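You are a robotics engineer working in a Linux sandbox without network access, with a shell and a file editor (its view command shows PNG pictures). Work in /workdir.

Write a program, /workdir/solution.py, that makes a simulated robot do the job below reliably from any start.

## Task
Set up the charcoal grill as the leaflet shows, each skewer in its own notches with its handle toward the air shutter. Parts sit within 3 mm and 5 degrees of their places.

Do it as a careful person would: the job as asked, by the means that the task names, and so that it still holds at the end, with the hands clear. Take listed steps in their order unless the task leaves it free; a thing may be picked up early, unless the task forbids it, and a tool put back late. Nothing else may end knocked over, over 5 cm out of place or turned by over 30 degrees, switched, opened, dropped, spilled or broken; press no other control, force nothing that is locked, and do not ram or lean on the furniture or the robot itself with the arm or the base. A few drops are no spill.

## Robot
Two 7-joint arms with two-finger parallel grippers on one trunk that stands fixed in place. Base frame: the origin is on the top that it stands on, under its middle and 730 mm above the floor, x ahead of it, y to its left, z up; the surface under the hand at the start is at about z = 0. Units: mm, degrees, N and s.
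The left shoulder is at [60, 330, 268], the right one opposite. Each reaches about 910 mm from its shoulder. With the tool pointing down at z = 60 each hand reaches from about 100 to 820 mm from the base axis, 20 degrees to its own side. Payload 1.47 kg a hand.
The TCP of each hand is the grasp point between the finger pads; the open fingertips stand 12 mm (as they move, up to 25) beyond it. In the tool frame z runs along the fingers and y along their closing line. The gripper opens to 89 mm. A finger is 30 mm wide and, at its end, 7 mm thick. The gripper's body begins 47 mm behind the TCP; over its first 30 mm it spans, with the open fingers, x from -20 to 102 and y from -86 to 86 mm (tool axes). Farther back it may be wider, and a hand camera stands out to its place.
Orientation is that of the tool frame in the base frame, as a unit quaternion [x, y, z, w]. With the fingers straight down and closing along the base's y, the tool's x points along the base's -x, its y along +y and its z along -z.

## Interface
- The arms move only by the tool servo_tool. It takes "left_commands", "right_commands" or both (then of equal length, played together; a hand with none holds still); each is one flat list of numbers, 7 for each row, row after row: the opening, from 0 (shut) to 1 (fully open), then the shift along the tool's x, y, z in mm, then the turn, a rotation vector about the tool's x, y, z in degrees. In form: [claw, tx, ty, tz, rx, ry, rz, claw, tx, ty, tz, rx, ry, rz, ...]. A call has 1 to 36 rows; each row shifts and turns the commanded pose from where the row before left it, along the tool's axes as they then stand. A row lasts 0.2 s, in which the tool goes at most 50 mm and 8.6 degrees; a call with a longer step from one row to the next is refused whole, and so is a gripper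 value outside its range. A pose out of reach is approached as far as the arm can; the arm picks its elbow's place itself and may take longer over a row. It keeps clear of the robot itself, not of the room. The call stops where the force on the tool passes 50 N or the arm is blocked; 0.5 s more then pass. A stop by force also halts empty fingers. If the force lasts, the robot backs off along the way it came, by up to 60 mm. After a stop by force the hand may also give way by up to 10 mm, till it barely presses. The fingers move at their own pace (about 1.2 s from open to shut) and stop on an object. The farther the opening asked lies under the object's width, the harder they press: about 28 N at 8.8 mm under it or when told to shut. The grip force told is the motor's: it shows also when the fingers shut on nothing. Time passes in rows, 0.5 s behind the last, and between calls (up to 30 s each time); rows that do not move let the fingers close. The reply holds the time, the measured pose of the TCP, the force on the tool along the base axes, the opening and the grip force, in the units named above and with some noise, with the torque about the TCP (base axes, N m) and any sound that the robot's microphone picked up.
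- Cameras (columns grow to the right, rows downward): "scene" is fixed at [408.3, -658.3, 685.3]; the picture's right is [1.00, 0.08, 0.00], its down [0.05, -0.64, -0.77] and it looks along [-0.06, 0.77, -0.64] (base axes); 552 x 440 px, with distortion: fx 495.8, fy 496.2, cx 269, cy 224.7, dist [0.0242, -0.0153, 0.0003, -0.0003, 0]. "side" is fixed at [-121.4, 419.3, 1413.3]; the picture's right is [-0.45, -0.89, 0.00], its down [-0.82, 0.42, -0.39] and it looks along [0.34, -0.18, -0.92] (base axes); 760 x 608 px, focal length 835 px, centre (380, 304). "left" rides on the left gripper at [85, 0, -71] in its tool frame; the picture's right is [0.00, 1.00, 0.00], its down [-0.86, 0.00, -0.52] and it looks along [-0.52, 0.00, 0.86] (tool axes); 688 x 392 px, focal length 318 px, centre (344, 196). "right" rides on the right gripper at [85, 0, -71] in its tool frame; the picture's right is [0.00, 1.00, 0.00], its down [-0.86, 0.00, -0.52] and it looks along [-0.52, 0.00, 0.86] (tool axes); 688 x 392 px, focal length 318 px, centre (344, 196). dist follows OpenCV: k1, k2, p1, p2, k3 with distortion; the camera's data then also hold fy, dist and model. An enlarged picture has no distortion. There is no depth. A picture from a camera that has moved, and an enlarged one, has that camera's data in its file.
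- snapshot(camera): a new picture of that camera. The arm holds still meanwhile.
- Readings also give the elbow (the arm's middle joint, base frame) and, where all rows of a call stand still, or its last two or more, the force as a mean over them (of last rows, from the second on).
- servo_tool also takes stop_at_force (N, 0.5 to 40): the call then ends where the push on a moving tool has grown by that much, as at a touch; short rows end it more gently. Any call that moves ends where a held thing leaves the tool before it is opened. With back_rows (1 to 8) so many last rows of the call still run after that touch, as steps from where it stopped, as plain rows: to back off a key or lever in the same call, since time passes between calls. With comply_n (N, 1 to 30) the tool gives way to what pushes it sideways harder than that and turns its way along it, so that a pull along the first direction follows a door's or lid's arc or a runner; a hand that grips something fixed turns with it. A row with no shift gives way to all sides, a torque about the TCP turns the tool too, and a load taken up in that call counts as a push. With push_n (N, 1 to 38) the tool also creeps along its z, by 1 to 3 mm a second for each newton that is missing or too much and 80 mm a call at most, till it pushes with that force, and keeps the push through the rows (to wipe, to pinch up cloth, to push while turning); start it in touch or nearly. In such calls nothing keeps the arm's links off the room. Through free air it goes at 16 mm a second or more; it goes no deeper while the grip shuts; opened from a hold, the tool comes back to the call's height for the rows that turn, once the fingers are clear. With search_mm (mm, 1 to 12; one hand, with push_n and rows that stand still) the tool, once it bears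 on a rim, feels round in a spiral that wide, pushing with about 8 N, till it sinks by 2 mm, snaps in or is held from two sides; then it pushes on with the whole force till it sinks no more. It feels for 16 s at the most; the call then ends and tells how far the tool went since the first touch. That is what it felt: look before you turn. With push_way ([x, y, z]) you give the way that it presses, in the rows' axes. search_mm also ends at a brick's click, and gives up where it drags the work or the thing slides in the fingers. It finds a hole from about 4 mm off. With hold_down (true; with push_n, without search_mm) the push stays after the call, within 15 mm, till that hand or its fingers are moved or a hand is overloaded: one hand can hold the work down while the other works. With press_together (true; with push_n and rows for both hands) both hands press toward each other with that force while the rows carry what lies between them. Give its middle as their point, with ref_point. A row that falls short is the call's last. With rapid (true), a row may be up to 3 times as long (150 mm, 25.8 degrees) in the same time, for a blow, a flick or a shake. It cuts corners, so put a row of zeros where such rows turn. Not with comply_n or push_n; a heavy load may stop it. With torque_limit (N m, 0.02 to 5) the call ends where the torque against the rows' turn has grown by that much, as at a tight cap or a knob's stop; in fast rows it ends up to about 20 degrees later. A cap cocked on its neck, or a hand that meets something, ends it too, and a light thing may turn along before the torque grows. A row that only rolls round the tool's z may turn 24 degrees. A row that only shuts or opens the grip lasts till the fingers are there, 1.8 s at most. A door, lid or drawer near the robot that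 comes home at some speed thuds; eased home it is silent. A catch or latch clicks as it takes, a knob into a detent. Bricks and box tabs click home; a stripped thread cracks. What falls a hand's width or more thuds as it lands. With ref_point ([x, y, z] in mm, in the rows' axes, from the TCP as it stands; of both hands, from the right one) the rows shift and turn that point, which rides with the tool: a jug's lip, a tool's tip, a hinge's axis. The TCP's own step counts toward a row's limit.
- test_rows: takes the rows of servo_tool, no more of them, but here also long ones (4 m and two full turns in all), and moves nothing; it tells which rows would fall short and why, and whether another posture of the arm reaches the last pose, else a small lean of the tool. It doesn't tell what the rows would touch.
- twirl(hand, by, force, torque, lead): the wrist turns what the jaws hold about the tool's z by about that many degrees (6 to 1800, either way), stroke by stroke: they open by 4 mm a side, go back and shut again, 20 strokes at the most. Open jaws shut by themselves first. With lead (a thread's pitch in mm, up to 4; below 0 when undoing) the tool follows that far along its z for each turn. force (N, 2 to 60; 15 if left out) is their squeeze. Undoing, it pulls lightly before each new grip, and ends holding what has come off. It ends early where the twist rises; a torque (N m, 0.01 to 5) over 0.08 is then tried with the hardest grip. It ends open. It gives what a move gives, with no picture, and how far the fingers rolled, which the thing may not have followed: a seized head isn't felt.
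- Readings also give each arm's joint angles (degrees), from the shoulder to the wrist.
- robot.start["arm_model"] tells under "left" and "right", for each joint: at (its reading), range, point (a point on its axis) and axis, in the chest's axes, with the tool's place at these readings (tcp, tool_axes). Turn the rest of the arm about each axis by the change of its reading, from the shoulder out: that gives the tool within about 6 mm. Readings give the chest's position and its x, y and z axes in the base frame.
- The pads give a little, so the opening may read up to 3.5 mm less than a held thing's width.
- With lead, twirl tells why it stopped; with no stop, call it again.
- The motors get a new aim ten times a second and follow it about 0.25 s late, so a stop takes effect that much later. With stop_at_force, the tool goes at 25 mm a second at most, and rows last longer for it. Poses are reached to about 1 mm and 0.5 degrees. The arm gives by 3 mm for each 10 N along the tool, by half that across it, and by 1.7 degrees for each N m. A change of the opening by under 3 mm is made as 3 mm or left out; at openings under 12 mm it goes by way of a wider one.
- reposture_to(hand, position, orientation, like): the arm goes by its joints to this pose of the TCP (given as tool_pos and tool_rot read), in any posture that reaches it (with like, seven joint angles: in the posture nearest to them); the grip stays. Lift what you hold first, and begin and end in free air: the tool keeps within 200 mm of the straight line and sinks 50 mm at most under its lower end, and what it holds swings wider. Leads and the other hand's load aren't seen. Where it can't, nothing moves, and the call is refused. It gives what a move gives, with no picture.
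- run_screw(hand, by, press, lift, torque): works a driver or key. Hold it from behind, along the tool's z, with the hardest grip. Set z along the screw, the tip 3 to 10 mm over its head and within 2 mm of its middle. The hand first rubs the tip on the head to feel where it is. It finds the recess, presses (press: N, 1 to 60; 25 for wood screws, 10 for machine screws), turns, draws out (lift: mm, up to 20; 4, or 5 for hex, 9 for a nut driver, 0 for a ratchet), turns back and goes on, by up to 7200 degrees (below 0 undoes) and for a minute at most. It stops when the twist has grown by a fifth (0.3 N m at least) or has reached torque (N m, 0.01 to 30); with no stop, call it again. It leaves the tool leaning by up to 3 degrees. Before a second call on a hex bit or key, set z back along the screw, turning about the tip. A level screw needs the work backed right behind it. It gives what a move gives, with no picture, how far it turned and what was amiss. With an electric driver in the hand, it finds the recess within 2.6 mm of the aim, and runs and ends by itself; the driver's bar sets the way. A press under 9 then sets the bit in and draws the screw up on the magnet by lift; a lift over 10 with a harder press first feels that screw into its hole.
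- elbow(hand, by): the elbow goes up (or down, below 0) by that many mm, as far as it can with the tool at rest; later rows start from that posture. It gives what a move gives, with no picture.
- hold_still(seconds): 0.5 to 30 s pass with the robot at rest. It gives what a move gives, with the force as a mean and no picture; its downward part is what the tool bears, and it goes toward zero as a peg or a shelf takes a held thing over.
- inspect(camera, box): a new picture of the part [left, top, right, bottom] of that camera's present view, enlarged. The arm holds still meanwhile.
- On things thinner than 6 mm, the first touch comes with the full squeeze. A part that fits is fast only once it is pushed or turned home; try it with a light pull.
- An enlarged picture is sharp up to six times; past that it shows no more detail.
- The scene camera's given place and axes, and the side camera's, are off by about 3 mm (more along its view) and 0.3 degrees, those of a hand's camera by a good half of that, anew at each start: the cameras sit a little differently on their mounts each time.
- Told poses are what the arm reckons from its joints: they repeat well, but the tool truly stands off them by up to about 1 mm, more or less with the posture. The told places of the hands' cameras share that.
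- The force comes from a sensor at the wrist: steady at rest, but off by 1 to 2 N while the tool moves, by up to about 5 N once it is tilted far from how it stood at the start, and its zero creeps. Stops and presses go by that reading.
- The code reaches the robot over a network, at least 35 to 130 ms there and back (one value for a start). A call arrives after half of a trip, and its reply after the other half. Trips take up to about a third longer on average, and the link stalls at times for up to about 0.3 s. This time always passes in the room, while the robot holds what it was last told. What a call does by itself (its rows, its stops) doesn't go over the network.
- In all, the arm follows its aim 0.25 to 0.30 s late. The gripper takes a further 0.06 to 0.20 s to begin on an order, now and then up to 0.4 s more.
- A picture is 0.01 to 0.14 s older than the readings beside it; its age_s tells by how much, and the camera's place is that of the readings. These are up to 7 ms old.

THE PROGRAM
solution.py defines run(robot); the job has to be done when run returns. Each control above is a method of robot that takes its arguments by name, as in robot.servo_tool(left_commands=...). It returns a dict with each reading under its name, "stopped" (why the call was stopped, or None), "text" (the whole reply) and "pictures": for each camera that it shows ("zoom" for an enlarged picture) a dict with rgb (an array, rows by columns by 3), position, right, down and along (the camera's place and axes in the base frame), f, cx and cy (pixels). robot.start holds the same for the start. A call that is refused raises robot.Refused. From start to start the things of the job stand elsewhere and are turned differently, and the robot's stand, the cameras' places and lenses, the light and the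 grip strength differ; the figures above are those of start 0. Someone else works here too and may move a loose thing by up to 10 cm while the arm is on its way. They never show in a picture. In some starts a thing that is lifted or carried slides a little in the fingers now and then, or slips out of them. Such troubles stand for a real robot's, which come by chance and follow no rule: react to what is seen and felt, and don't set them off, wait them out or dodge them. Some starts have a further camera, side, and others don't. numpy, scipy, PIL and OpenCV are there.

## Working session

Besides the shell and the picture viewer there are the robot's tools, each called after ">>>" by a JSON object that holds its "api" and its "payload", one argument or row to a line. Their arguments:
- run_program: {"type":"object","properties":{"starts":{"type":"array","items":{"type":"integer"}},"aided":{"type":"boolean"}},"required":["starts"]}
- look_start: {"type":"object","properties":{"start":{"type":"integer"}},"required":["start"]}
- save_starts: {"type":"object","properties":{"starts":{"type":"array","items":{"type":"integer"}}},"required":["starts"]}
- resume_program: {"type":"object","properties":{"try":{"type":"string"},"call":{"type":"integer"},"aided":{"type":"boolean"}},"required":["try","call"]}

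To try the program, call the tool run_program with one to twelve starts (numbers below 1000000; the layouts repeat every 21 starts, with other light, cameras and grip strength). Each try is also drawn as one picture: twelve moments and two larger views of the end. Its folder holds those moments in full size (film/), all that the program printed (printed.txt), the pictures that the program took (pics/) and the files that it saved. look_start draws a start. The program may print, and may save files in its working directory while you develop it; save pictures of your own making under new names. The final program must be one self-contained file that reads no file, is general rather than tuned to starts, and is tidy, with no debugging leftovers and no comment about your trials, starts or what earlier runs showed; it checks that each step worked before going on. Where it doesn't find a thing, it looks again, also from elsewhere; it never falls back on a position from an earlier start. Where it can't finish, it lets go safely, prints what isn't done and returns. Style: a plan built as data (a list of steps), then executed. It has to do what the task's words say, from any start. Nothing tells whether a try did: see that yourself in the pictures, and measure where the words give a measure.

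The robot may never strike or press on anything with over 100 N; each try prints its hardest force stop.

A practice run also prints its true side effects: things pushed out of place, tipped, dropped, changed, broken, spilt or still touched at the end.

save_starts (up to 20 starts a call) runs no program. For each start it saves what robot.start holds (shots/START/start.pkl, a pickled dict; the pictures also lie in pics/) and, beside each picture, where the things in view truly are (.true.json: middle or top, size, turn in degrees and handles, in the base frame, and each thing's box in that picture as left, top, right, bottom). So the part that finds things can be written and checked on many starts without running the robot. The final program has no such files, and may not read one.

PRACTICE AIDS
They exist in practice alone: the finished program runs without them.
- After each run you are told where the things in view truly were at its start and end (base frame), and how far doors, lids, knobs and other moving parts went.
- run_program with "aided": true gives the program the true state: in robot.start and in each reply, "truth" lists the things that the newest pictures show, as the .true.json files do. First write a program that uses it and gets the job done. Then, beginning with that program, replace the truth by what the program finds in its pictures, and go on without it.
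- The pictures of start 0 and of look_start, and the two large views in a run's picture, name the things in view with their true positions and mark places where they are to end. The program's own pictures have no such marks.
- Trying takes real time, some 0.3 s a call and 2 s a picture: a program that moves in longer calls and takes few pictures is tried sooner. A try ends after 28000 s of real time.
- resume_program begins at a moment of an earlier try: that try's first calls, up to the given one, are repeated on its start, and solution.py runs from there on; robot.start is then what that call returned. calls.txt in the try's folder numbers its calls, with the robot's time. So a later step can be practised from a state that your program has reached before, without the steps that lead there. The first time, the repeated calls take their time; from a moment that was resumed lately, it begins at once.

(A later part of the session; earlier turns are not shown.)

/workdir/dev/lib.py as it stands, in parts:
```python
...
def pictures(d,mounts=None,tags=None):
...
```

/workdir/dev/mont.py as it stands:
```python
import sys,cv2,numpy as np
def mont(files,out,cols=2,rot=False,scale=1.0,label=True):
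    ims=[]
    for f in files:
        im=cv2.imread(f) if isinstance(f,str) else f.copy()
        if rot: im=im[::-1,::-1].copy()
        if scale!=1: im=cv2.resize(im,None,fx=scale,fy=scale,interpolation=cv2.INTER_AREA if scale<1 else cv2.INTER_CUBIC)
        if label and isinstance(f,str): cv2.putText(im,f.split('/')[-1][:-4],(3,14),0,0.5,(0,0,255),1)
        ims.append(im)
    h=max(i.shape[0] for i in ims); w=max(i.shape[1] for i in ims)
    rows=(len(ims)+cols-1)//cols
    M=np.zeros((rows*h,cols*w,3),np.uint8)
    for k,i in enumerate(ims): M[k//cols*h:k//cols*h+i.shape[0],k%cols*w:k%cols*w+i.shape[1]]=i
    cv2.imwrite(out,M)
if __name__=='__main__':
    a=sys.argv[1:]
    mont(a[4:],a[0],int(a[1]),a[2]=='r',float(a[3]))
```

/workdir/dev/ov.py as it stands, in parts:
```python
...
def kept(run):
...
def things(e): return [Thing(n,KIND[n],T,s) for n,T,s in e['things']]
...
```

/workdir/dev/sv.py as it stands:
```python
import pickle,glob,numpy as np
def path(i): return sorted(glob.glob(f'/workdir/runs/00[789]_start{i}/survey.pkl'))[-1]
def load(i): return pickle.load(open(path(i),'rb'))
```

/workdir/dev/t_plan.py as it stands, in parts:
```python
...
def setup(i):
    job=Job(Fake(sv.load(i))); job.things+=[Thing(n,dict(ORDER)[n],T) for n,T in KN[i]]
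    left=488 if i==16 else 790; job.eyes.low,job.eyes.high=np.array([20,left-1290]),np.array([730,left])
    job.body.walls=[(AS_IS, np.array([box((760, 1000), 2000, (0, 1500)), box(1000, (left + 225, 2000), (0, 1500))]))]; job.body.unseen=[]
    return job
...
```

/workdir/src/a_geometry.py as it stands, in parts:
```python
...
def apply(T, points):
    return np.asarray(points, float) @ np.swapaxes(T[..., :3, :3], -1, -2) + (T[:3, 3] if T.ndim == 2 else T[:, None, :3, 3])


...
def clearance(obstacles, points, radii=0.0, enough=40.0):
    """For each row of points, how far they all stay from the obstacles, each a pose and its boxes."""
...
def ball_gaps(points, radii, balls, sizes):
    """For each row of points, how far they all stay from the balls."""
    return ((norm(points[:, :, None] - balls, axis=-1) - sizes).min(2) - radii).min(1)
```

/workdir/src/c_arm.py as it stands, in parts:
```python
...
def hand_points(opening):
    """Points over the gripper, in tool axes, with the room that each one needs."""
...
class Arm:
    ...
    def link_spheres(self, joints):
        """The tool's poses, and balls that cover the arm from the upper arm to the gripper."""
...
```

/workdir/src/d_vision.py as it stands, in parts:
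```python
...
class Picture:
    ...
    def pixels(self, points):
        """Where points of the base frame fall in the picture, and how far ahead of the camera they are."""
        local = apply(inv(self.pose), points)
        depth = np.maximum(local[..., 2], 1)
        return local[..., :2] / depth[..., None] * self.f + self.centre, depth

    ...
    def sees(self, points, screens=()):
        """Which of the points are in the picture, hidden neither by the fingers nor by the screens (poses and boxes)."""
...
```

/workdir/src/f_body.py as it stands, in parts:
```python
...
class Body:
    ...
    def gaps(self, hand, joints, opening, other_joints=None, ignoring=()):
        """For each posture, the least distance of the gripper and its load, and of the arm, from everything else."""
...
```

```bash
cd /workdir; cat runs/010_start0/log.txt; echo; cat runs/010_start3/log.txt | tail -40; ls runs/010_start0; cat dev/ov.py dev/rp.py dev/lib.py dev/py
```

```text
[46 79s] seen grill [280.9 133.6   0.9] -97.0 up [0. 0. 1.] 0.24
[46 79s] seen leaflet [525.7 433.1   5.3] -80.8 up [-0.    0.87  0.5 ] 0.33
[46 79s] seen rail holder [425.  451.5   1.3] 91.2 up [ 0. -0.  1.] 0.21
[46 79s] seen shutter stand [444.1 -85.5   0.4] 90.2 up [-0. -0.  1.] 0.38
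[46 79s] seen plate [ 248.3 -155.4    0.8] 81.2 up [-0. -0.  1.] 0.34
[46 79s] seen grate [267.2 523.8   0.7] 116.0 up [-0.01 -0.01  1.  ] 0.3
[46 79s] seen pepper skewer [ 219.3 -183.    24.7] 21.9 up [-0.   -0.01  1.  ] 0.23
[46 79s] seen chicken skewer [159.9 -70.3  19.3] -98.2 up [0.   0.12 0.99] 0.21
[46 79s] seen meatball skewer [464.5  73.   15. ] -35.1 up [ 0. -0.  1.] 0.31
[46 79s] seen rail [400.8 446.7  15.8] 91.3 up [-0.    0.01  1.  ] 0.33
[46 79s] seen rail [448.5 454.4  15.3] 91.3 up [-0.   -0.01  1.  ] 0.31
[46 79s] seen charcoal stick [ 466.3 -201.9   13.5] 49.9 up [0. 0. 1.] 0.3
[46 79s] seen charcoal stick [557.   72.1  13.7] 177.8 up [0.   0.01 1.  ] 0.3
[46 79s] seen air shutter [654.4 -98.4   1.4] -62.9 up [-0.01  0.96  0.29] 0.33
[56 126s] seen grill [281.5 134.5   0.7] -96.9 up [-0.  0.  1.] 0.26
[67 150s] seen air shutter [655.3 -98.7   2.6] -63.2 up [-0.    0.96  0.3 ] 0.27
[67 150s] seen chicken skewer [160.4 -70.1  19.1] -98.2 up [0.   0.12 0.99] 0.14
[67 150s] choose air shutter left 1 0 cost 1.6 pick [0.1 2. ] put [1.5 0.2]
[77 169s] before grasp [-0.57 -0.06 -0.41 -0.25  0.09  0.17] 0.28
[82 176s] at grasp [ 0.63 -0.32 -0.33 -0.41  0.17 -0.16]
[83 178s] width 64.0 [-0.2 -0.2  0.8]
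[86 182s] in hand [ 0.02  0.41 -0.16  0.08  0.   -0.01] 0.25 [-0.2  0.2 -1.2]
[92 188s] in hand [ 0.03  1.32 -0.07  0.65  0.    0.03] 0.31 [ 0.4 -0.1 -1.2]
[92 188s] grill [ 0.11  0.62 -0.    0.02  0.   -0.14] 0.26
[95 192s] in hand [ 0.04  1.24 -0.14  0.62  0.    0.07] 0.36 [ 0.4  0.1 -1.2]
[95 192s] grill [ 0.25  0.28 -0.03  0.02  0.    0.09] 0.28
[98 195s] entry [-0.21 -0.42 -0.89  0.04  0.12  0.05] [ 0.4 -0.1 -1.3] [-0.02 -0.03 -0.05]
[99 196s] lowered stopped in row 6 (left hand): the force on the tool changed by as much as was asked; the commanded pose now lies on the row's line, as far along as the tool got [-0.06  0.58 17.4  -0.13 -0.01 -0.16] [ 0.1  0.  -1.2] [-0.01 -0.04 -0.04]
[99 196s] NOT IN
[109 209s] PLACED air shutter into its guides [-0.03 -0.84  0.94  0.57  0.03 -0.05] 0.17 1.0
[117 219s] seen grate [267.1 524.4   0. ] 116.6 up [-0.   -0.01  1.  ] 0.35
[117 219s] choose grate left 5 1 cost 0.0 pick [ 0. inf] put [0. 0.]
[121 225s] before grasp [-0.01 -0.02 -0.72  0.16  0.03  0.03] 0.34
[126 232s] at grasp [ 0.56  0.28 -0.42 -0.14 -0.21 -0.43]
[127 234s] width 14.1 [0.  0.1 0.8]
[130 237s] in hand [ 0.13  0.84 -0.82  0.17 -0.16 -0.05] 0.26 [-0.1  0.  -5.4]
[135 243s] in hand [ 0.06  0.8  -0.75  0.07 -0.18 -0.06] 0.25 [-0.2  0.3 -5.4]
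[135 243s] grill [-0.22 -0.24 -0.2  -0.06 -0.   -0.1 ] 0.22
[138 246s] in hand [ 0.01  0.84 -0.8   0.23 -0.17 -0.04] 0.23 [-0.2  0.1 -5.2]
[138 246s] grill [ 0.15 -0.35 -0.25 -0.04 -0.01  0.02] 0.26
[141 248s] entry [-0.79 -0.35  0.86  0.23  0.32 -0.22] [ 0.   0.2 -5.2] [-0.02  0.01 -0.01]
[143 258s] lowered None [ 0.15  0.75 -1.26  0.12  0.02 -0.35] [-0.1  0.1 -5.1] [-0.01  0.   -0.02]
[153 270s] PLACED grate onto the ledges [ 0.16  0.25  0.28 -0.15 -0.11 -0.24] 0.29 1.0
[163 286s] seen charcoal stick [ 466.9 -201.6   13.7] 50.0 up [ 0. -0.  1.] 0.25
[163 286s] seen chicken skewer [160.4 -70.1  19.1] -98.2 up [0.   0.12 0.99] 0.14
[163 286s] choose charcoal stick left 5 1 cost 0.4 pick [0. 0.] put [0.4 0.4]
[172 302s] before grasp [ 0.14  0.19  0.11  0.14 -0.    0.02] 0.27
[177 309s] at grasp [ 0.08 -0.19 -0.13  0.36  0.04  0.49]
[178 311s] width 26.3 [-0.2  0.2  0.5]
[181 314s] in hand [ 0.02  0.05  0.25  0.34 -0.    0.  ] 0.28 [-0.1  0.1 -0.4]
[187 322s] in hand [ 0.03 -0.46  0.78  0.43 -0.    0.  ] 0.2 [-0.1  0.1 -0.2]
[187 322s] grill [-0.08  0.12 -0.13  0.01 -0.    0.09] 0.35
[190 326s] in hand [ 0.02 -0.48  1.12  0.56 -0.   -0.01] 0.13 [-0.2 -0.1 -0.2]
[190 326s] grill [-0.05  0.2  -0.07  0.01 -0.01  0.06] 0.32
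[193 328s] entry [ 0.16 -0.33 -0.64  0.23  0.11  0.17] [-0.1  0.2 -0.2] [-0.03 -0.02 -0.02]
[194 331s] lowered stopped in row 10 (left hand): the force on the tool changed by as much as was asked; the commanded pose now lies on the row's line, as far along as the tool got [-0.03  0.37  0.64 -0.14  0.26 -0.17] [-0.3  0.   0.9] [-0.01 -0.01 -0.01]
[204 344s] PLACED first charcoal stick onto the grate [ 0.51  0.75  0.93  0.1  -0.05 -0.11] 0.26 1.0
[212 355s] seen charcoal stick [558.6  72.3  14.3] -1.7 up [ 0. -0.  1.] 0.34
[212 355s] seen shutter stand [444.8 -85.1   0.4] 89.8 up [ 0. -0.  1.] 0.15
[212 355s] choose charcoal stick right 0 0 cost 0.4 pick [0. 0.] put [0.4 0.4]
[220 369s] before grasp [ 0.02  0.04 -0.06  0.09  0.    0.18] 0.25
[225 377s] at grasp [ 0.08 -0.67  0.04 -0.17 -0.2  -0.1 ]
[226 378s] width 25.9 [-1.2 -0.7  1.1]
[229 381s] in hand [-0.05  0.05  0.22  0.37 -0.    0.03] 0.25 [-0.6 -0.5 -0.2]
[234 388s] in hand [-0.1   0.59  0.46  0.73 -0.    0.05] 0.14 [-0.4 -0.2 -0.2]
[234 388s] grill [-0.02  0.03 -0.08  0.01  0.01 -0.01] 0.32
[237 391s] in hand [-0.11  0.65  0.82  0.83 -0.    0.06] 0.12 [-0.7 -0.6 -0.3]
[237 391s] grill [-0.17  0.25 -0.05  0.01  0.01 -0.04] 0.3
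[240 394s] entry [-0.59 -0.72 -0.25 -0.1   0.12  0.06] [-0.5 -0.1 -0.5] [ 0.01 -0.07 -0.02]
[241 396s] lowered stopped in row 9 (right hand): the force on the tool changed by as much as was asked; the commanded pose now lies on the row's line, as far along as the tool got [ 1.12  0.96  1.06  0.03 -0.03 -0.06] [-0.9 -0.6  0.9] [ 0.14 -0.17 -0.01]
[251 410s] PLACED second charcoal stick onto the grate [-0.43 -0.45 -0.47 -0.25  0.03 -0.15] 0.26 1.0
[260 426s] seen rail [402.1 452.1   9.1] 91.4 up [-0.  0.  1.] 0.28
[260 426s] choose rail left 0 1 cost 1.1 pick [1.1 3.4] put [0. 0.]
[264 433s] before grasp [ 0.09  0.57  0.13  0.16 -0.    0.02] 0.57
[269 440s] at grasp [ 0.04 -0.32 -0.06 -0.13 -0.36 -0.02]
[270 441s] width 5.9 [-0.1  0.2  0.5]
[273 444s] in hand [-0.65  0.03 -0.12 -0.    0.33 -0.01] 0.42 [ 0.  -0.1 -2.6]
[277 449s] in hand [-0.54 -0.06 -0.47 -0.04  0.21  0.05] 0.39 [ 0.  -0.1 -2.6]
[277 449s] grill [-0.32  0.11  0.18 -0.    0.    0.38] 0.29
[280 451s] in hand [-0.46 -0.11 -0.62 -0.07  0.13  0.07] 0.39 [ 0.   0.  -2.4]
[280 451s] grill [ 0.11 -0.08  0.08  0.   -0.01 -0.04] 0.29
[283 454s] entry [ 0.64  0.05  0.12  0.28  0.32 -0.  ] [ 0.1  0.  -2.4] [-0.02  0.   -0.01]
[284 457s] lowered None [-0.13 -0.05  0.17 -0.1   0.    0.09] [1.4 0.5 1. ] [ 0.05 -0.06 -0.04]
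[294 469s] PLACED back rail into its brackets [ 0.04  0.18 -0.02  0.25  0.07  0.08] 0.23 1.0
[301 479s] seen rail [450.1 452.9  10.3] 91.5 up [-0. -0.  1.] 0.24
[301 479s] choose rail left 0 0 cost 0.7 pick [0.7 inf] put [0. 0.]
[305 484s] before grasp [-0.1   0.21 -0.07  0.19  0.01 -0.08] 0.59
[310 491s] at grasp [-0.24  0.6  -0.34 -0.37 -0.06 -0.05]
[311 493s] width 5.9 [ 0.4 -0.2  0.3]
[314 496s] in hand [ 0.04  0.03 -0.05 -0.01  0.17 -0.03] 0.4 [ 0.  -0.3 -2.6]
[319 505s] in hand [ 0.01  0.02 -0.1  -0.04  0.18  0.03] 0.25 [ 0.2  0.  -2.5]
[319 505s] grill [-0.11  0.36  0.14 -0.01  0.01 -0.02] 0.17
[322 508s] in hand [ 0.06  0.02 -0.16 -0.06  0.1   0.05] 0.25 [ 0.  -0.2 -2.3]
[322 508s] grill [-0.29  0.25  0.22  0.   -0.01  0.38] 0.23
[325 510s] entry [-0.22  0.21  0.02 -0.06  0.13 -0.  ] [ 0.   0.1 -2.2] [-0.02  0.01  0.01]
[326 513s] lowered stopped in row 10 (left hand): the force on the tool changed by as much as was asked; the commanded pose now lies on the row's line, as far along as the tool got [-0.03 -0.36  5.18  0.03 -0.76 -0.16] [ 0.2  0.  -2.2] [ 0.01 -0.02 -0.03]
[326 513s] NOT IN
[336 526s] PLACED front rail into its brackets [ 0.04 -0.08  0.08  0.    0.08  0.11] 0.14 1.0
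[343 535s] seen chicken skewer [159.6 -70.1  19.3] -98.1 up [0.   0.12 0.99] 0.29
[343 535s] choose chicken skewer left 4 0 cost 3.5 pick [1.3 1.3] put [0.4 0.1]
[347 541s] before grasp [-0.04 -0.39  0.1   0.32 -0.   -0.01] 0.23
[352 548s] at grasp [ 0.24  0.01  0.04  0.06 -0.29 -0.02]
[353 549s] width 3.3 [ 0.1 -0.4  1. ]
[356 553s] in hand [-0.03 -0.11  0.58  0.16  0.    0.01] 0.07 [ 0.  -0.1 -0.2]
[356 553s] Traceback (most recent call last):
  File "solution.py", line 1364, in run
    try: _run(robot)
         ~~~~^^^^^^^
  File "solution.py", line 1342, in run
    job.carry_out(step)
    ~~~~~~~~~~~~~^^^^^^
  File "solution.py", line 1325, in carry_out
    self.pick(hand, thing, grasp)
    ~~~~~~~~~^^^^^^^^^^^^^^^^^^^^
  File "solution.py", line 1268, in pick
    self.see_load(hand, eyes.picture(hand))
    ~~~~~~~~~~~~~^^^^^^^^^^^^^^^^^^^^^^^^^^
  File "solution.py", line 1277, in see_load
    raise Trouble(f'the {thing.name} is not in the fingers as it should be')
<run_path>.Trouble: the chicken skewer is not in the fingers as it should be

[356 553s] cpu 69.29

[267 419s] lowered stopped in row 13 (left hand): the force on the tool changed by as much as was asked; the commanded pose now lies on the row's line, as far along as the tool got [ 0.03  0.25  0.02 -0.12  0.28  0.06] [ 0.4  0.7 -2.7] [-0.08  0.06  0.01]
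[277 431s] PLACED back rail into its brackets [ 0.4   0.63  0.31 -0.27  0.06 -0.01] 0.28 1.0
[284 441s] seen rail [449.7 591.    0.1] 71.8 up [-0.    0.01  1.  ] 0.3
[284 441s] choose rail left 5 1 cost 0.3 pick [ 0. inf] put [0.2 0. ]
[288 448s] before grasp [-0.2  -0.2   0.18  0.    0.01 -0.13] 0.38
[293 455s] at grasp [ 0.36 -0.5   0.57  0.27  0.15  0.05]
[294 456s] width 6.0 [0.6 0.8 0.2]
[297 459s] in hand [-0.44 -0.02  0.48 -0.    0.49 -0.03] 0.29 [ 0.1  0.8 -2.9]
[302 465s] in hand [-0.44 -0.04  0.6   0.    0.49 -0.07] 0.27 [ 0.2  0.8 -2.6]
[302 465s] grill [-0.38 -0.1  -0.18 -0.02  0.   -0.09] 0.22
[305 467s] in hand [-0.38 -0.04  0.72 -0.    0.43 -0.07] 0.26 [ 0.3  1.1 -2.4]
[305 467s] grill [ 0.56  0.01 -0.09 -0.02 -0.01  0.06] 0.23
[308 470s] entry [ 0.28 -0.17  0.29 -0.35 -0.23  0.05] [ 0.3  0.8 -2.6] [-0.1   0.05  0.01]
[309 473s] lowered None [ 0.45 -0.03  0.11 -0.02  0.08  0.27] [ 0.3 -1.6 -1.4] [-0.15  0.04  0.01]
[319 486s] PLACED front rail into its brackets [ 0.56  0.67  0.16 -0.25 -0.15  0.2 ] 0.16 1.0
[326 495s] seen chicken skewer [463.  279.2  13.7] -3.0 up [0. 0. 1.] 0.27
[326 495s] choose chicken skewer right 0 0 cost 0.1 pick [0. 0.] put [1.1 0.1]
[334 510s] before grasp [ 0.   -0.62  0.03 -0.08 -0.   -0.02] 0.25
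[339 518s] at grasp [-0.67 -0.07 -0.14  0.    0.05 -0.01]
[340 519s] width 3.3 [ 0.2 -0.2 -0.2]
[343 523s] in hand [ 0.09 -0.46  0.22  0.05 -0.   -0.05] 0.22 [ 0.1 -0.4 -0.9]
[344 525s] refused it found no way there; nothing moved
[346 528s] Traceback (most recent call last):
  File "solution.py", line 1364, in run
    try: _run(robot)
         ~~~~^^^^^^^
  File "solution.py", line 1342, in run
    job.carry_out(step)
    ~~~~~~~~~~~~~^^^^^^
  File "solution.py", line 1329, in carry_out
    self.insert(hand, goal, step)
    ~~~~~~~~~~~^^^^^^^^^^^^^^^^^^
  File "solution.py", line 1300, in insert
    body.move(hand, raised(grill.pose @ place @ inv(hand.grip), height), 10)
    ~~~~~~~~~^^^^^^^^^^^^^^^^^^^^^^^^^^^^^^^^^^^^^^^^^^^^^^^^^^^^^^^^^^^^^^^
  File "solution.py", line 1001, in move
    raise Trouble(f'the {hand.name} arm falls short')
<run_path>.Trouble: the right arm falls short

[346 528s] cpu 66.06
calls.txt
film
film.png
kept.pkl
log.txt
pics
printed.txt
replies.txt
solution.py
from lib import *
import glob
KIND={n:k for n,k,_ in SCENE}
def kept(run):
    f=open(f'/workdir/runs/{run}/kept.pkl','rb'); out=[]
    while True:
        try: out.append(pickle.load(f))
        except EOFError: break
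    files=sorted(x for x in glob.glob(f'/workdir/runs/{run}/pics/*.png') if not x.split('/')[-1].startswith('000'))
    files.sort(key=lambda x:int(x.split('/')[-1].split('_')[0]))
    for e,x in zip(out,files): e['file']=x
    for e in out:
        if e['table'] is None: e['table'],e['mount']=next(((o['table'],o['mount']) for o in out if o['hand']==e['hand'] and o['table'] is not None),(None,CAMERA))
    return out
def pic(e):
    rgb=cv2.imread(e['file'])[:,:,::-1].copy(); p=Picture(dict(rgb=rgb,f=317.7,cx=344,cy=196),e['tool'],e['opening'],e['mount']); p.rgb=rgb
    if e['table'] is not None: p.balance(e['table'])
    return p
def things(e): return [Thing(n,KIND[n],T,s) for n,T,s in e['things']]
def draw(e,on=True,zoom=1):
    p=pic(e); th=things(e); im=(255*(p.rgb[:,:,::-1]/255.)**.7).astype(np.uint8)
    if zoom!=1: im=cv2.resize(im,None,fx=zoom,fy=zoom,interpolation=cv2.INTER_CUBIC)
    for t in th if on else ():
        tr=Traces(p,t.kind.shape,t.pose,solids(o for o in th if o is not t),2)
        if not len(tr.index): continue
        _,v,w=tr.nearest(.4); P=(tr.pixels+.5)*zoom-.5
        for a,n,vv in zip(P,tr.normals,v):
            tt=n[::-1]*[1,-1]*1.2; cv2.line(im,tuple(((a-tt)*16).astype(int)),tuple(((a+tt)*16).astype(int)),(0,255,0) if vv>.2 else (0,0,255),1,cv2.LINE_AA,4)
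    cv2.putText(im,str(e['call']),(3,14),0,.5,(0,0,255),1); return im
if __name__=='__main__':
    ims=[]
    for a in sys.argv[1:]:
        if '_' in a: K=kept(a)
        else: ims.append(draw(min(K,key=lambda e:abs(e['call']-int(a.rstrip('n')))),not a.endswith('n')))
    mont(ims,'v/a.png',2)
import sys,re
run,a,b=sys.argv[1],int(sys.argv[2]),int(sys.argv[3])
for l in open(f'/workdir/runs/{run}/replies.txt'):
    n=int(l.split()[0])
    if a<=n<=b:
        h='left' if "'left" in l.split('}')[0] else 'right'
        g=lambda k:(re.search(h+'_'+k+r': (\[.*?\]|[-\d.]+)',l) or [0,''])[1]
        extra=[x for x in l.split('}',1)[1].split(' | ') if not re.match(r'\s*(left_|right_|clock|chest)',x)]
        print(l.split('}')[0].replace('_commands','')[:110],g('tool_pos'),g('tool_rot'),g('ft_force'),g('moment'),g('grip_width'),' '.join(extra)[:130])
import sys,os; sys.path.insert(0,'/workdir/dev')
for _f in ('a_geometry','b_shapes','c_arm','c_things','d_vision','d_search','f_body','g_scene','h_job'):
    _p=f'/workdir/src/{_f}.py'
    if os.path.exists(_p): exec(compile(open(_p).read(),_p,'exec'))
import sv,pickle,time
from mont import mont
np.set_printoptions(precision=2,suppress=True,linewidth=200)
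DEBUG=None
def note(*a): print(*a)
def trace(*a): pass
def keep(*a): pass
def report(t,s): print('seen',t.name,t.pose[:3,3],round(heading(t.pose[:,0]),1),round(s,2))
def pictures(d,mounts=None,tags=None):
    out=[]
    for h in ('left','right'):
        ps=[]
        for e in d['log']:
            if e['hand']==h and (tags is None or e['tag'] in tags or e['tag']=='overview'):
                p=Picture(e['shot'],e['tool'],e['opening'],mounts[h] if mounts else CAMERA); p.tag=e['tag']; p.hand=h; p.rgb=e['shot']['rgb']; p.truth=e['truth'] or []; p.opening=e['opening']; ps.append(p)
        t=table_colour([p for p in ps if p.tag=='overview'])
        for p in ps: p.balance(t)
        out+=[p for p in ps if tags is None or p.tag in tags]
    return out
def overlay(p,items,zoom=1,screens=(),crop=None,fingers=True):
    im=(255*(p.rgb[:,:,::-1]/255.)**.7).astype(np.uint8)
    if zoom!=1: im=cv2.resize(im,None,fx=zoom,fy=zoom,interpolation=cv2.INTER_CUBIC)
    allp=[]
    for shape,T in items:
        t=Traces(p,shape,T,screens,2)
        if not len(t.index): continue
        e,v,w=t.nearest(.4); P=(t.pixels+.5)*zoom-.5; allp.append(P)
        for a,n,vv in zip(P,t.normals,v):
            tt=n[::-1]*[1,-1]*1.2*zoom**.5; cv2.line(im,tuple(((a-tt)*16).astype(int)),tuple(((a+tt)*16).astype(int)),(0,255,0) if vv>.2 else (0,0,255),1,cv2.LINE_AA,4)
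    if crop and allp:
        c=(np.vstack(allp).min(0)+np.vstack(allp).max(0))/2; w,h=crop
        x=int(np.clip(c[0]-w/2,0,max(0,im.shape[1]-w))); y=int(np.clip(c[1]-h/2,0,max(0,im.shape[0]-h))); im=im[y:y+h,x:x+w]
    return im
def geofit(make,par,free,groups,rounds,sig,fingers=True,prior=3.):
    """groups: [T, pictures, screens]; each group's pose is free within sig (base axes about its origin). Schur per group."""
    par0=dict(par); T0=[g[0].copy() for g in groups]; mv=[np.zeros(6) for g in groups]; sig=np.array(sig,float)
    for tol in rounds:
        S=make(par); D=[]
        for k in free:
            for h in (.01,-.01,.001,-.001):
                s=make({**par,k:par[k]+h})
                if s.edges.shape==S.edges.shape and np.abs(s.edges-S.edges).max()<.2: break
            else: s=S; print('stuck',k)
            D.append((s.edges-S.edges)/h)
        n=len(free); H=np.eye(n)/prior**2; b=-np.array([par[k]-par0[k] for k in free])/prior**2; keep=[]; Q=[]
        for gi,(T,pics,scr) in enumerate(groups):
            Hg=np.zeros((n+6,n+6)); bg=np.zeros(n+6); about=pose(T0[gi][:3,3]) if len(sig)==6 else T0[gi]
            for p in pics:
                t=Traces(p,S,T,scr,max(2,2*tol))
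                if not len(t.index): continue
                e,v,w=t.nearest(tol); sl=t.sides@T[:3,:3]; E=S.edges[t.index]; Pl=apply(inv(T),t.points)
                o=(unit(Pl-E[:,:3])*sl).sum(1)
                J=np.c_[np.array([(d[t.index,:3]*sl).sum(1)+d[t.index,12]*o for d in D]).reshape(n,len(e)).T,t.rates(about)]
                Hg+=J.T@(w[:,None]*J); bg+=J.T@(w*e); Q.append(v.mean())
            A=inv(Hg[n:,n:]+np.diag(sig[:6]**-2.)); r=bg[n:]-mv[gi]/sig[:6]**2; B=Hg[:n,n:]
            H+=Hg[:n,:n]-B@A@B.T; b+=bg[:n]-B@A@r; keep.append((A,B,r,about))
        x=np.linalg.solve(H,b) if n else np.zeros(0)
        for k,d in zip(free,x): par[k]+=d
        for gi,(A,B,r,about) in enumerate(keep):
            mv[gi]+=A@(r-B.T@x); groups[gi][0]=about@nudge(mv[gi])@inv(about)@T0[gi]
    if n: print(' '.join(f'{k}={par[k]:.2f}({s:.2f})' for k,s in zip(free,np.sqrt(np.diag(inv(H))))))
    print('quality',np.mean(Q).round(3),'moved mean',np.mean(mv,0),'sd',np.std(mv,0))
#!/bin/sh
PYTHONPATH=/workdir/dev:$PYTHONPATH OMP_NUM_THREADS=1 OPENBLAS_NUM_THREADS=1 exec python3 "$@"
```

View /workdir/start0/pics/000_scene.png

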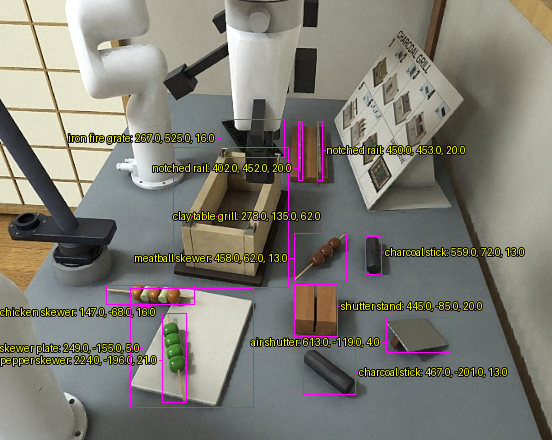

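```bash
cd /workdir; ls; ls shots/0 shots/0/pics v | head -60; cat shots/0/pics/000_scene.true.json | head -c 2500; cat dev/sv.py dev/mont.py dev/t_plan.py
```

```text
dev
pics
runs
shots
solution.py
src
start0
v
shots/0:
pics
start.pkl

shots/0/pics:
000_left.json
000_left.png
000_left.true.json
000_right.json
000_right.png
000_right.true.json
000_scene.json
000_scene.png
000_scene.true.json
000_side.json
000_side.png
000_side.true.json

v:
a.png
f0.png
f1.png
f10.png
f11.png
f12.png
f13.png
f14.png
f15.png
f16.png
f17.png
f18.png
f19.png
f2.png
f20.png
f3.png
f4.png
f5.png
f6.png
f7.png
f8.png
f9.png
m.png
m2.png
scene0.png
scene1.png
scene2.png
scene3.png
{"time_s": 0.0, "things": [{"name": "clay table grill", "centre": [278.0, 135.0, 62.0], "size": [300.0, 172.0, 123.0], "yaw": -97.0, "tilt": 0, "foot_top_z": [0.0, 123.0], "box": [173, 147, 288, 287]}, {"name": "iron fire grate", "centre": [267.0, 525.0, 16.0], "size": [230.0, 95.0, 32.0], "yaw": 117.0, "tilt": 0, "foot_top_z": [0.0, 32.0], "box": [221, 119, 284, 157]}, {"name": "air shutter", "centre": [613.0, -119.0, 4.0], "size": [64.0, 26.0, 92.0], "yaw": -63.0, "tilt": 73, "foot_top_z": [-21.0, 30.0], "box": [386, 317, 449, 352]}, {"name": "notched rail", "centre": [402.0, 452.0, 20.0], "size": [250.0, 6.0, 24.0], "yaw": -89.0, "tilt": 0, "foot_top_z": [8.0, 32.0], "box": [298, 121, 302, 180]}, {"name": "charcoal stick", "centre": [559.0, 72.0, 13.0], "size": [84.0, 26.0, 26.0], "yaw": -92.0, "tilt": 0, "foot_top_z": [0.0, 26.0], "box": [365, 236, 381, 274]}, {"name": "notched rail", "centre": [450.0, 453.0, 20.0], "size": [250.0, 6.0, 24.0], "yaw": -89.0, "tilt": 0, "foot_top_z": [8.0, 32.0], "box": [317, 121, 322, 180]}, {"name": "charcoal stick", "centre": [467.0, -201.0, 13.0], "size": [84.0, 26.0, 26.0], "yaw":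 -40.0, "tilt": 0, "foot_top_z": [0.0, 26.0], "box": [303, 349, 355, 394]}, {"name": "chicken skewer", "centre": [147.0, -68.0, 16.0], "size": [25.0, 172.0, 25.0], "yaw": -98.0, "tilt": 7, "foot_top_z": [-7.0, 39.0], "box": [106, 285, 194, 304]}, {"name": "pepper skewer", "centre": [224.0, -196.0, 21.0], "size": [25.0, 172.0, 25.0], "yaw": 22.0, "tilt": 0, "foot_top_z": [9.0, 34.0], "box": [162, 313, 186, 402]}, {"name": "meatball skewer", "centre": [458.0, 62.0, 13.0], "size": [25.0, 172.0, 25.0], "yaw": -35.0, "tilt": 0, "foot_top_z": [0.0, 25.0], "box": [294, 233, 346, 281]}, {"name": "shutter stand", "centre": [445.0, -85.0, 20.0], "size": [80.0, 70.0, 40.0], "yaw": -90.0, "tilt": 0, "foot_top_z": [0.0, 40.0], "box": [294, 284, 337, 336]}, {"name": "skewer plate", "centre": [249.0, -155.0, 5.0], "size": [210.0, 140.0, 9.0], "yaw": -99.0, "tilt": 0, "foot_top_z": [0.0, 9.0], "box": [130, 288, 253, 407]}]}import pickle,glob,numpy as np
def path(i): return sorted(glob.glob(f'/workdir/runs/00[789]_start{i}/survey.pkl'))[-1]
def load(i): return pickle.load(open(path(i),'rb'))
import sys,cv2,numpy as np
def mont(files,out,cols=2,rot=False,scale=1.0,label=True):
    ims=[]
    for f in files:
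        im=cv2.imread(f) if isinstance(f,str) else f.copy()
        if rot: im=im[::-1,::-1].copy()
        if scale!=1: im=cv2.resize(im,None,fx=scale,fy=scale,interpolation=cv2.INTER_AREA if scale<1 else cv2.INTER_CUBIC)
        if label and isinstance(f,str): cv2.putText(im,f.split('/')[-1][:-4],(3,14),0,0.5,(0,0,255),1)
        ims.append(im)
    h=max(i.shape[0] for i in ims); w=max(i.shape[1] for i in ims)
    rows=(len(ims)+cols-1)//cols
    M=np.zeros((rows*h,cols*w,3),np.uint8)
    for k,i in enumerate(ims): M[k//cols*h:k//cols*h+i.shape[0],k%cols*w:k%cols*w+i.shape[1]]=i
    cv2.imwrite(out,M)
if __name__=='__main__':
    a=sys.argv[1:]
    mont(a[4:],a[0],int(a[1]),a[2]=='r',float(a[3]))
from t_find import *
class Fake:
    class Refused(Exception): pass
    def __init__(s,d): s.start=d['start']
KN=pickle.load(open('dev/known.pkl','rb'))
def setup(i):
    job=Job(Fake(sv.load(i))); job.things+=[Thing(n,dict(ORDER)[n],T) for n,T in KN[i]]
    left=488 if i==16 else 790; job.eyes.low,job.eyes.high=np.array([20,left-1290]),np.array([730,left])
    job.body.walls=[(AS_IS, np.array([box((760, 1000), 2000, (0, 1500)), box(1000, (left + 225, 2000), (0, 1500))]))]; job.body.unseen=[]
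    return job
def why(job,th,T):
    b=job.body
    for h in b.hands:
        rows=[]
        for k,g in enumerate(th.kind.grasps):
            q,st=h.arm.solve(T@g.tool); o=b.other(h)
            if st[0]==np.inf: continue
            obs={'table':[TABLE],'trunk':[TRUNK],'col':[h.arm.column,o.arm.column],'wall':b.walls,**{t.name:solids([t]) for t in job.things if t is not th}}
            P,r=hand_points(round(g.opening)); _,B,s=h.arm.link_spheres(q)
            f={n:clearance(ob,apply((T@g.tool)[None],P),r)[0] for n,ob in obs.items()}; l={n:clearance(ob,B,s)[0] for n,ob in obs.items() if n!='col'}
            ff,ll=b.gaps(h,q,g.opening,b.parking(o),[th])
            rows.append((-min(ff[0],ll[0]),h.name,k,st.round(1),ff.round(),ll.round(),{n:round(float(v)) for n,v in f.items() if v<2},{n:round(float(v)) for n,v in l.items() if v<0}))
        for r in sorted(rows,key=lambda r:r[0])[:2]: print('    ',*r[1:])
for i in map(int,sys.argv[1:]) if __name__=='__main__' else ():
    job=setup(i)
    out=[]; lib.note=lambda *a: out.append(a); t0=time.time(); s=f'{i:2d} '
    for step in PLAN:
        th=next(t for t in job.things if t.kind is step.kind and not t.seated)
        try:
            for k in range(3):
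                out.clear(); h,g,goal,final=job.choose(th,step)
                if final: break
                th.pose=goal; s+=f'(stage {out[-1][1][0]}{out[-1][2]} {out[0][6]:.0f}->{out[-1][-1]:.1f} {goal[0,3]:.0f},{goal[1,3]:.0f})'
            s+=f'{th.name[:4]} {h.name[0]}{out[0][3]} {out[0][6]:.1f} | '
        except Trouble as e:
            s+=f'{th.name[:4]} FAIL | '; pk=out[0][8].min()==np.inf; print(i,th.name,'pick' if pk else 'put',th.pose[:3,3],round(heading(th.pose[:,0]))); why(job,th,th.pose if pk else raised(job.grill.pose@step.place,step.drop))
        th.pose=job.grill.pose@step.place; th.seated=True
    if 'FAIL' not in s and ('stage' in s or os.environ.get('ALL')): print(s,f'{time.time()-t0:.0f}s',flush=True)
```

```bash
cd /workdir; cat > dev/leaf.py <<'E'
from lib import *
KN=pickle.load(open('dev/known.pkl','rb'))
ims=[]
for i in range(21):
    d=sv.load(i); T=dict(KN[i])['leaflet']
    best=None
    for p in pictures(d):
        C=apply(T,[(-210,300,0),(210,300,0),(210,0,0),(-210,0,0)]); px,dep=p.pixels(C)
        G=apply(T,[(x,y,0) for x in (-180,0,180) for y in (30,150,250)])
        a=abs(cv2.contourArea(px.astype(np.float32)))**.5*p.sees(G).mean()**4
        if best is None or a>best[0]: best=(a,p,px)
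    H=cv2.getPerspectiveTransform(best[2].astype(np.float32),np.float32([(0,0),(420,0),(420,300),(0,300)]))
    im=cv2.warpPerspective(best[1].rgb[:,:,::-1].copy(),H,(420,300),flags=cv2.INTER_CUBIC); cv2.putText(im,str(i),(3,14),0,.5,(0,0,255),1); ims.append(im)
mont(ims[:12],'v/a.png',4)
E
dev/py dev/leaf.py
```

```text
(no output)
```

View /workdir/v/a.png

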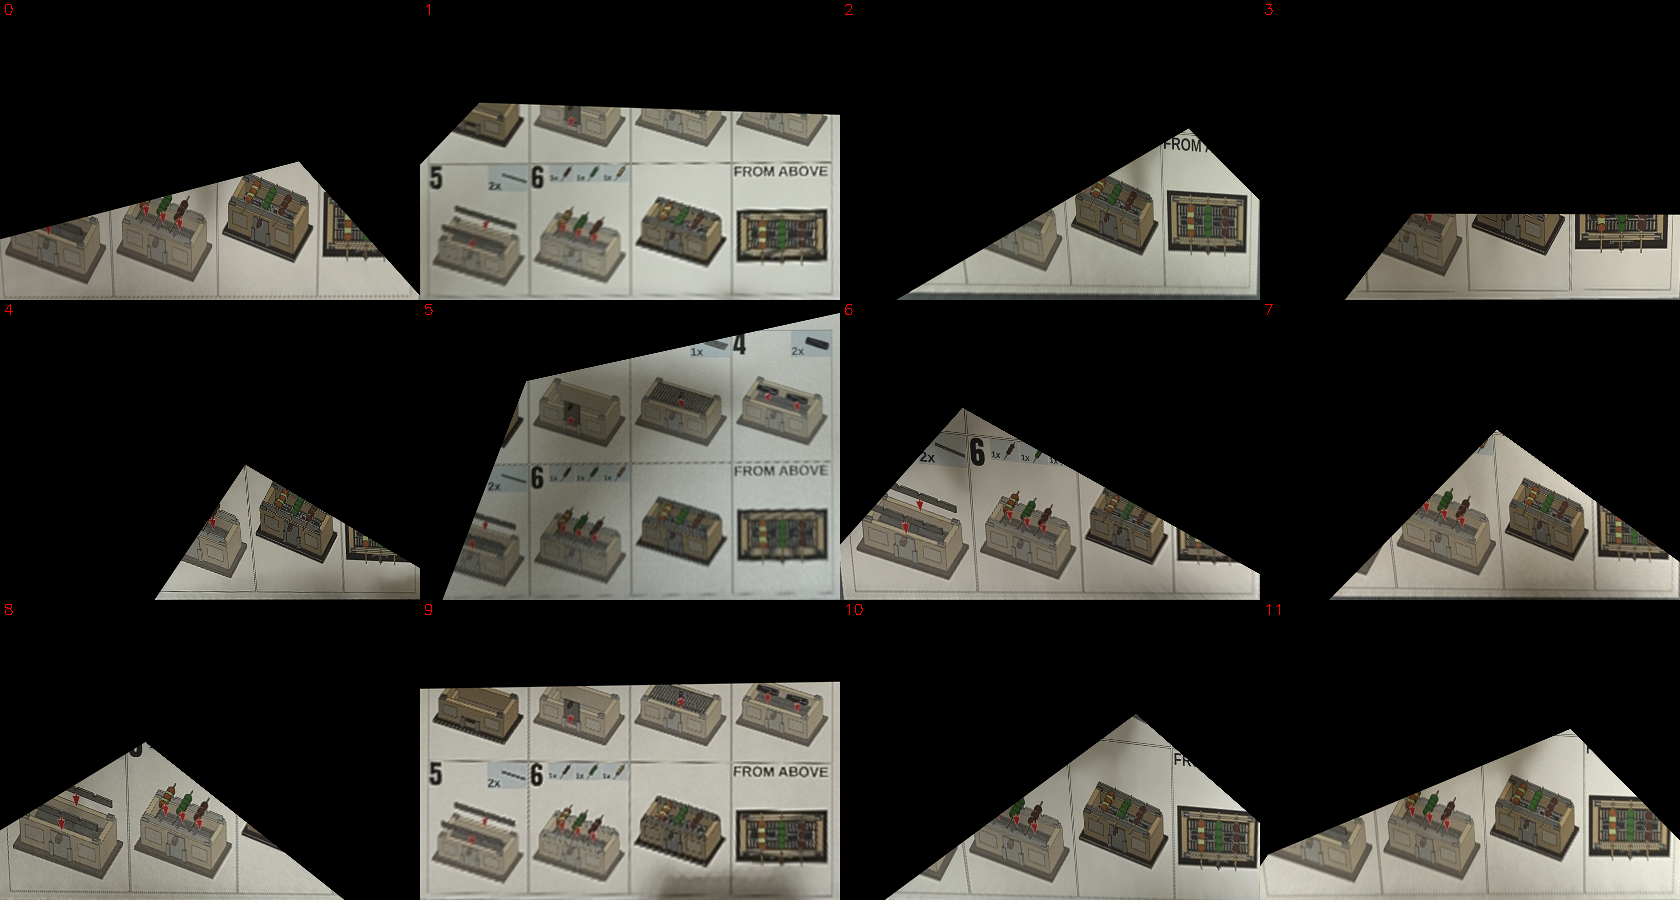

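```bash
cd /workdir; sed -i "s/mont(ims\[:12\],'v\/a.png',4)/mont([i[140:] for i in ims[12:]],'v\/a.png',3)/" dev/leaf.py; dev/py dev/leaf.py
```

```text
(no output)
```

View /workdir/v/a.png

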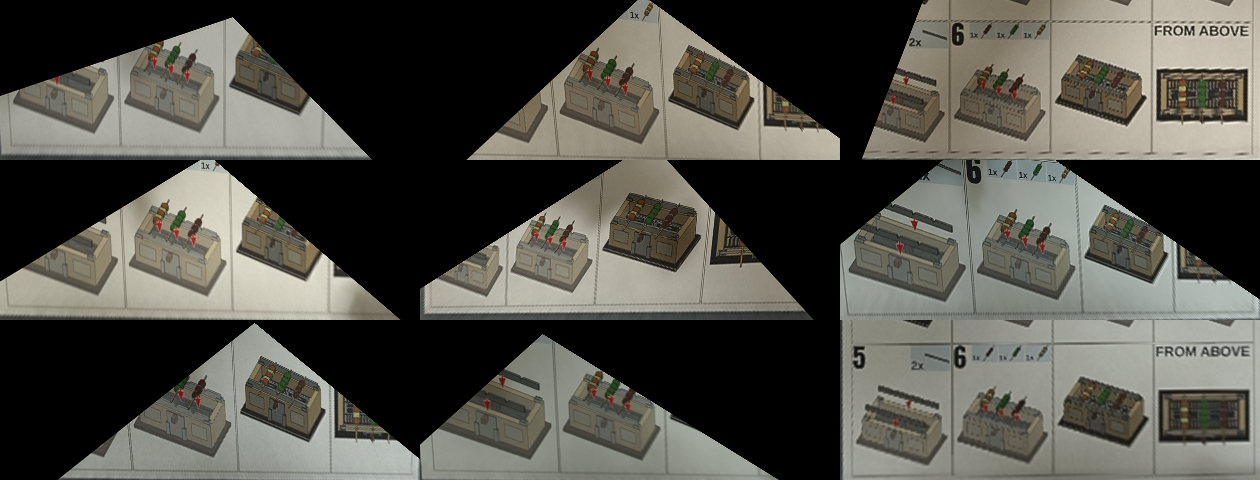

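```bash
cd /workdir; grep -E '^34[456] ' runs/010_start3/replies.txt | cut -c1-1500; cat > dev/t2.py <<'E'
from ov import *
from t_plan import *
K=kept('010_start3'); e=K[-1]
job=setup(3); b=job.body; job.things[:]=things(e)
import re,ast
l=[l for l in open('runs/010_start3/replies.txt')][-1]
g=lambda k: ast.literal_eval(re.search(k+r': (\[.*?\])',l)[1])
L,R=b.hands; L.joints=np.array(g('left_joint angles')); R.joints=np.array(g('right_joint angles'))
print(L.joints,R.joints, b.gaps(R,R.joints,3))
T,B,s=R.arm.link_spheres(R.joints); _,B2,_=L.arm.link_spheres(L.joints)
print(np.c_[B[0],s]); print(B2[0]); P,r=hand_points(3); P=apply(T,P)
print('col',clearance([L.arm.column],P,r,500),clearance([L.arm.column],B,s,500),'balls',ball_gaps(P,r,B2[0],s),ball_gaps(B,s,B2[0],s))
print(T[0])
E
dev/py dev/t2.py; cat runs/010_start3/printed.txt | tail -5
```

```text
344 reposture_to {'hand': 'right'} clock: 524.8 | left_tool_pos: [-59.5, 776.4, 420.7] | left_tool_rot: [0.538, 0.843, -0.001, 0.0] | left_ft_force: [0.0, 0.8, 0.0] | left_moment: [-0.11, 0.01, 0.01] | left_grip_width: 88.5 | left_grip_force: 0.1 | left_joint angles: [-94.4, -0.2, -10.5, 85.3, -0.2, 94.9, 10.0] | left_elbow: [47.1, 380.0, 560.8] | right_tool_pos: [345.0, 267.0, 244.6] | right_tool_rot: [0.935, 0.355, -0.001, 0.0] | right_ft_force: [0.1, -0.3, -0.9] | right_moment: [0.03, 0.05, 0.0] | right_grip_width: 3.3 | right_grip_force: 17.9 | right_joint angles: [64.3, 42.8, 0.3, 52.7, -0.2, 84.6, 23.0] | right_elbow: [163.0, -115.8, 447.2] | chest position: [-0.1, 0.1, 268.0] | chest axes: [[1.0, 0.0, 0.0], [0.0, 1.0, 0.0], [0.0, 0.0, 1.0]]
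345 servo_tool {'right_commands': (14, [0.0, -3.34, -8.94, 4.76, -0.03, 0.02, 3.26])} clock: 527.6 | left_tool_pos: [-59.4, 776.3, 420.7] | left_tool_rot: [0.538, 0.843, -0.001, 0.0] | left_ft_force: [0.1, 0.9, 0.0] | left_moment: [-0.11, 0.01, 0.01] | left_grip_width: 88.5 | left_grip_force: 0.1 | left_joint angles: [-94.4, -0.2, -10.5, 85.3, -0.2, 94.9, 10.0] | left_elbow: [47.1, 380.0, 560.8] | right_tool_pos: [253.6, 305.3, 194.3] | right_tool_rot: [0.997, 0.071, -0.001, -0.002] | right_ft_force: [0.0, -0.4, -1.1] | right_moment: [0.08, 0.05, 0.02] | right_grip_width: 3.3 | right_grip_force: 17.7 | right_joint angles: [75.1, 42.5, -3.6, 61.6, 2.6, 75.8, 63.8] | right_elbow: [123.9, -101.9, 449.0] | right hand out of reach, approached as far as the arm can: row 11 (row 11: the arm would meet the other arm; short by 7.0 mm and 2.0 degrees) | right joints allow a turn about the tool's z of: [0.0, -110.0] | chest position: [-0.1, 0.1, 268.0] | chest axes: [[1.0, 0.0, 0.0], [0.0, 1.0, 0.0], [0.0, 0.0, 1.0]]
346 servo_tool {'right_commands': (4, [0.0, -8.22, -3.15, 4.36, -0.04, 0.02, 3.01])} clock: 528.4 | left_tool_pos: [-59.4, 776.4, 420.7] | left_tool_rot: [0.538, 0.843, -0.001, 0.0] | left_ft_force: [0.1, 0.8, 0.0] | left_moment: [-0.1, 0.02, 0.01] | left_grip_width: 88.5 | left_grip_force: 0.0 | left_joint angles: [-94.4, -0.2, -10.5, 85.3, -0.2, 94.9, 10.0] | left_elbow: [47.1, 380.0, 560.8] | right_tool_pos: [253.9, 305.2, 194.5] | right_tool_rot: [0.997, 0.071, -0.001, -0.002] | right_ft_force: [-0.1, -0.5, -0.8] | right_moment: [0.08, 0.04, 0.01] | right_grip_width: 3.3 | right_grip_force: 18.2 | right_joint angles: [75.1, 42.5, -3.6, 61.6, 2.6, 75.9, 63.7] | right_elbow: [123.9, -101.9, 449.0] | right hand out of reach, approached as far as the arm can: row 1 (row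 1: the arm would meet the other arm; short by 10.0 mm and 3.0 degrees) | right joints allow a turn about the tool's z of: [0.0, -110.0] | chest position: [-0.1, 0.1, 268.0] | chest axes: [[1.0, 0.0, 0.0], [0.0, 1.0, 0.0], [0.0, 0.0, 1.0]]
[-94.4  -0.2 -10.5  85.3  -0.2  94.9  10. ] [75.1 42.5 -3.6 61.6  2.6 75.9 63.7] (array([33.64]), array([8.46]))
[[  91.94 -216.01  358.32  100.  ]
 [ 123.98 -102.11  448.63  110.  ]
 [ 230.17  232.49  440.73   75.  ]
 [ 209.    167.96  457.7    80.  ]
 [ 187.83  103.43  474.67   85.  ]
 [ 166.66   38.91  491.64   75.  ]
 [ 145.49  -25.62  508.61   80.  ]
 [ 253.79  304.83  364.06   52.  ]
 [ 253.84  304.76  409.06   52.  ]
 [ 253.89  304.68  454.06   52.  ]]
[[ 53.2  354.95 414.63]
 [ 46.49 379.8  561.25]
 [-39.68 703.21 667.64]
 [-21.75 635.81 661.66]
 [ -3.81 568.41 655.69]
 [ 14.13 501.01 649.71]
 [ 32.06 433.61 643.74]
 [-59.57 776.59 590.9 ]
 [-59.44 776.63 635.9 ]
 [-59.32 776.67 680.9 ]]
col [63] [82] balls [65.71] [41.79]
[[  0.99   0.14  -0.   253.6 ]
 [  0.14  -0.99   0.   305.12]
 [ -0.    -0.    -1.   194.06]
 [  0.     0.     0.     1.  ]]
    ~~~~~~~~~^^^^^^^^^^^^^^^^^^^^^^^^^^^^^^^^^^^^^^^^^^^^^^^^^^^^^^^^^^^^^^^
  File "solution.py", line 1001, in move
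    raise Trouble(f'the {hand.name} arm falls short')
<run_path>.Trouble: the right arm falls short
```

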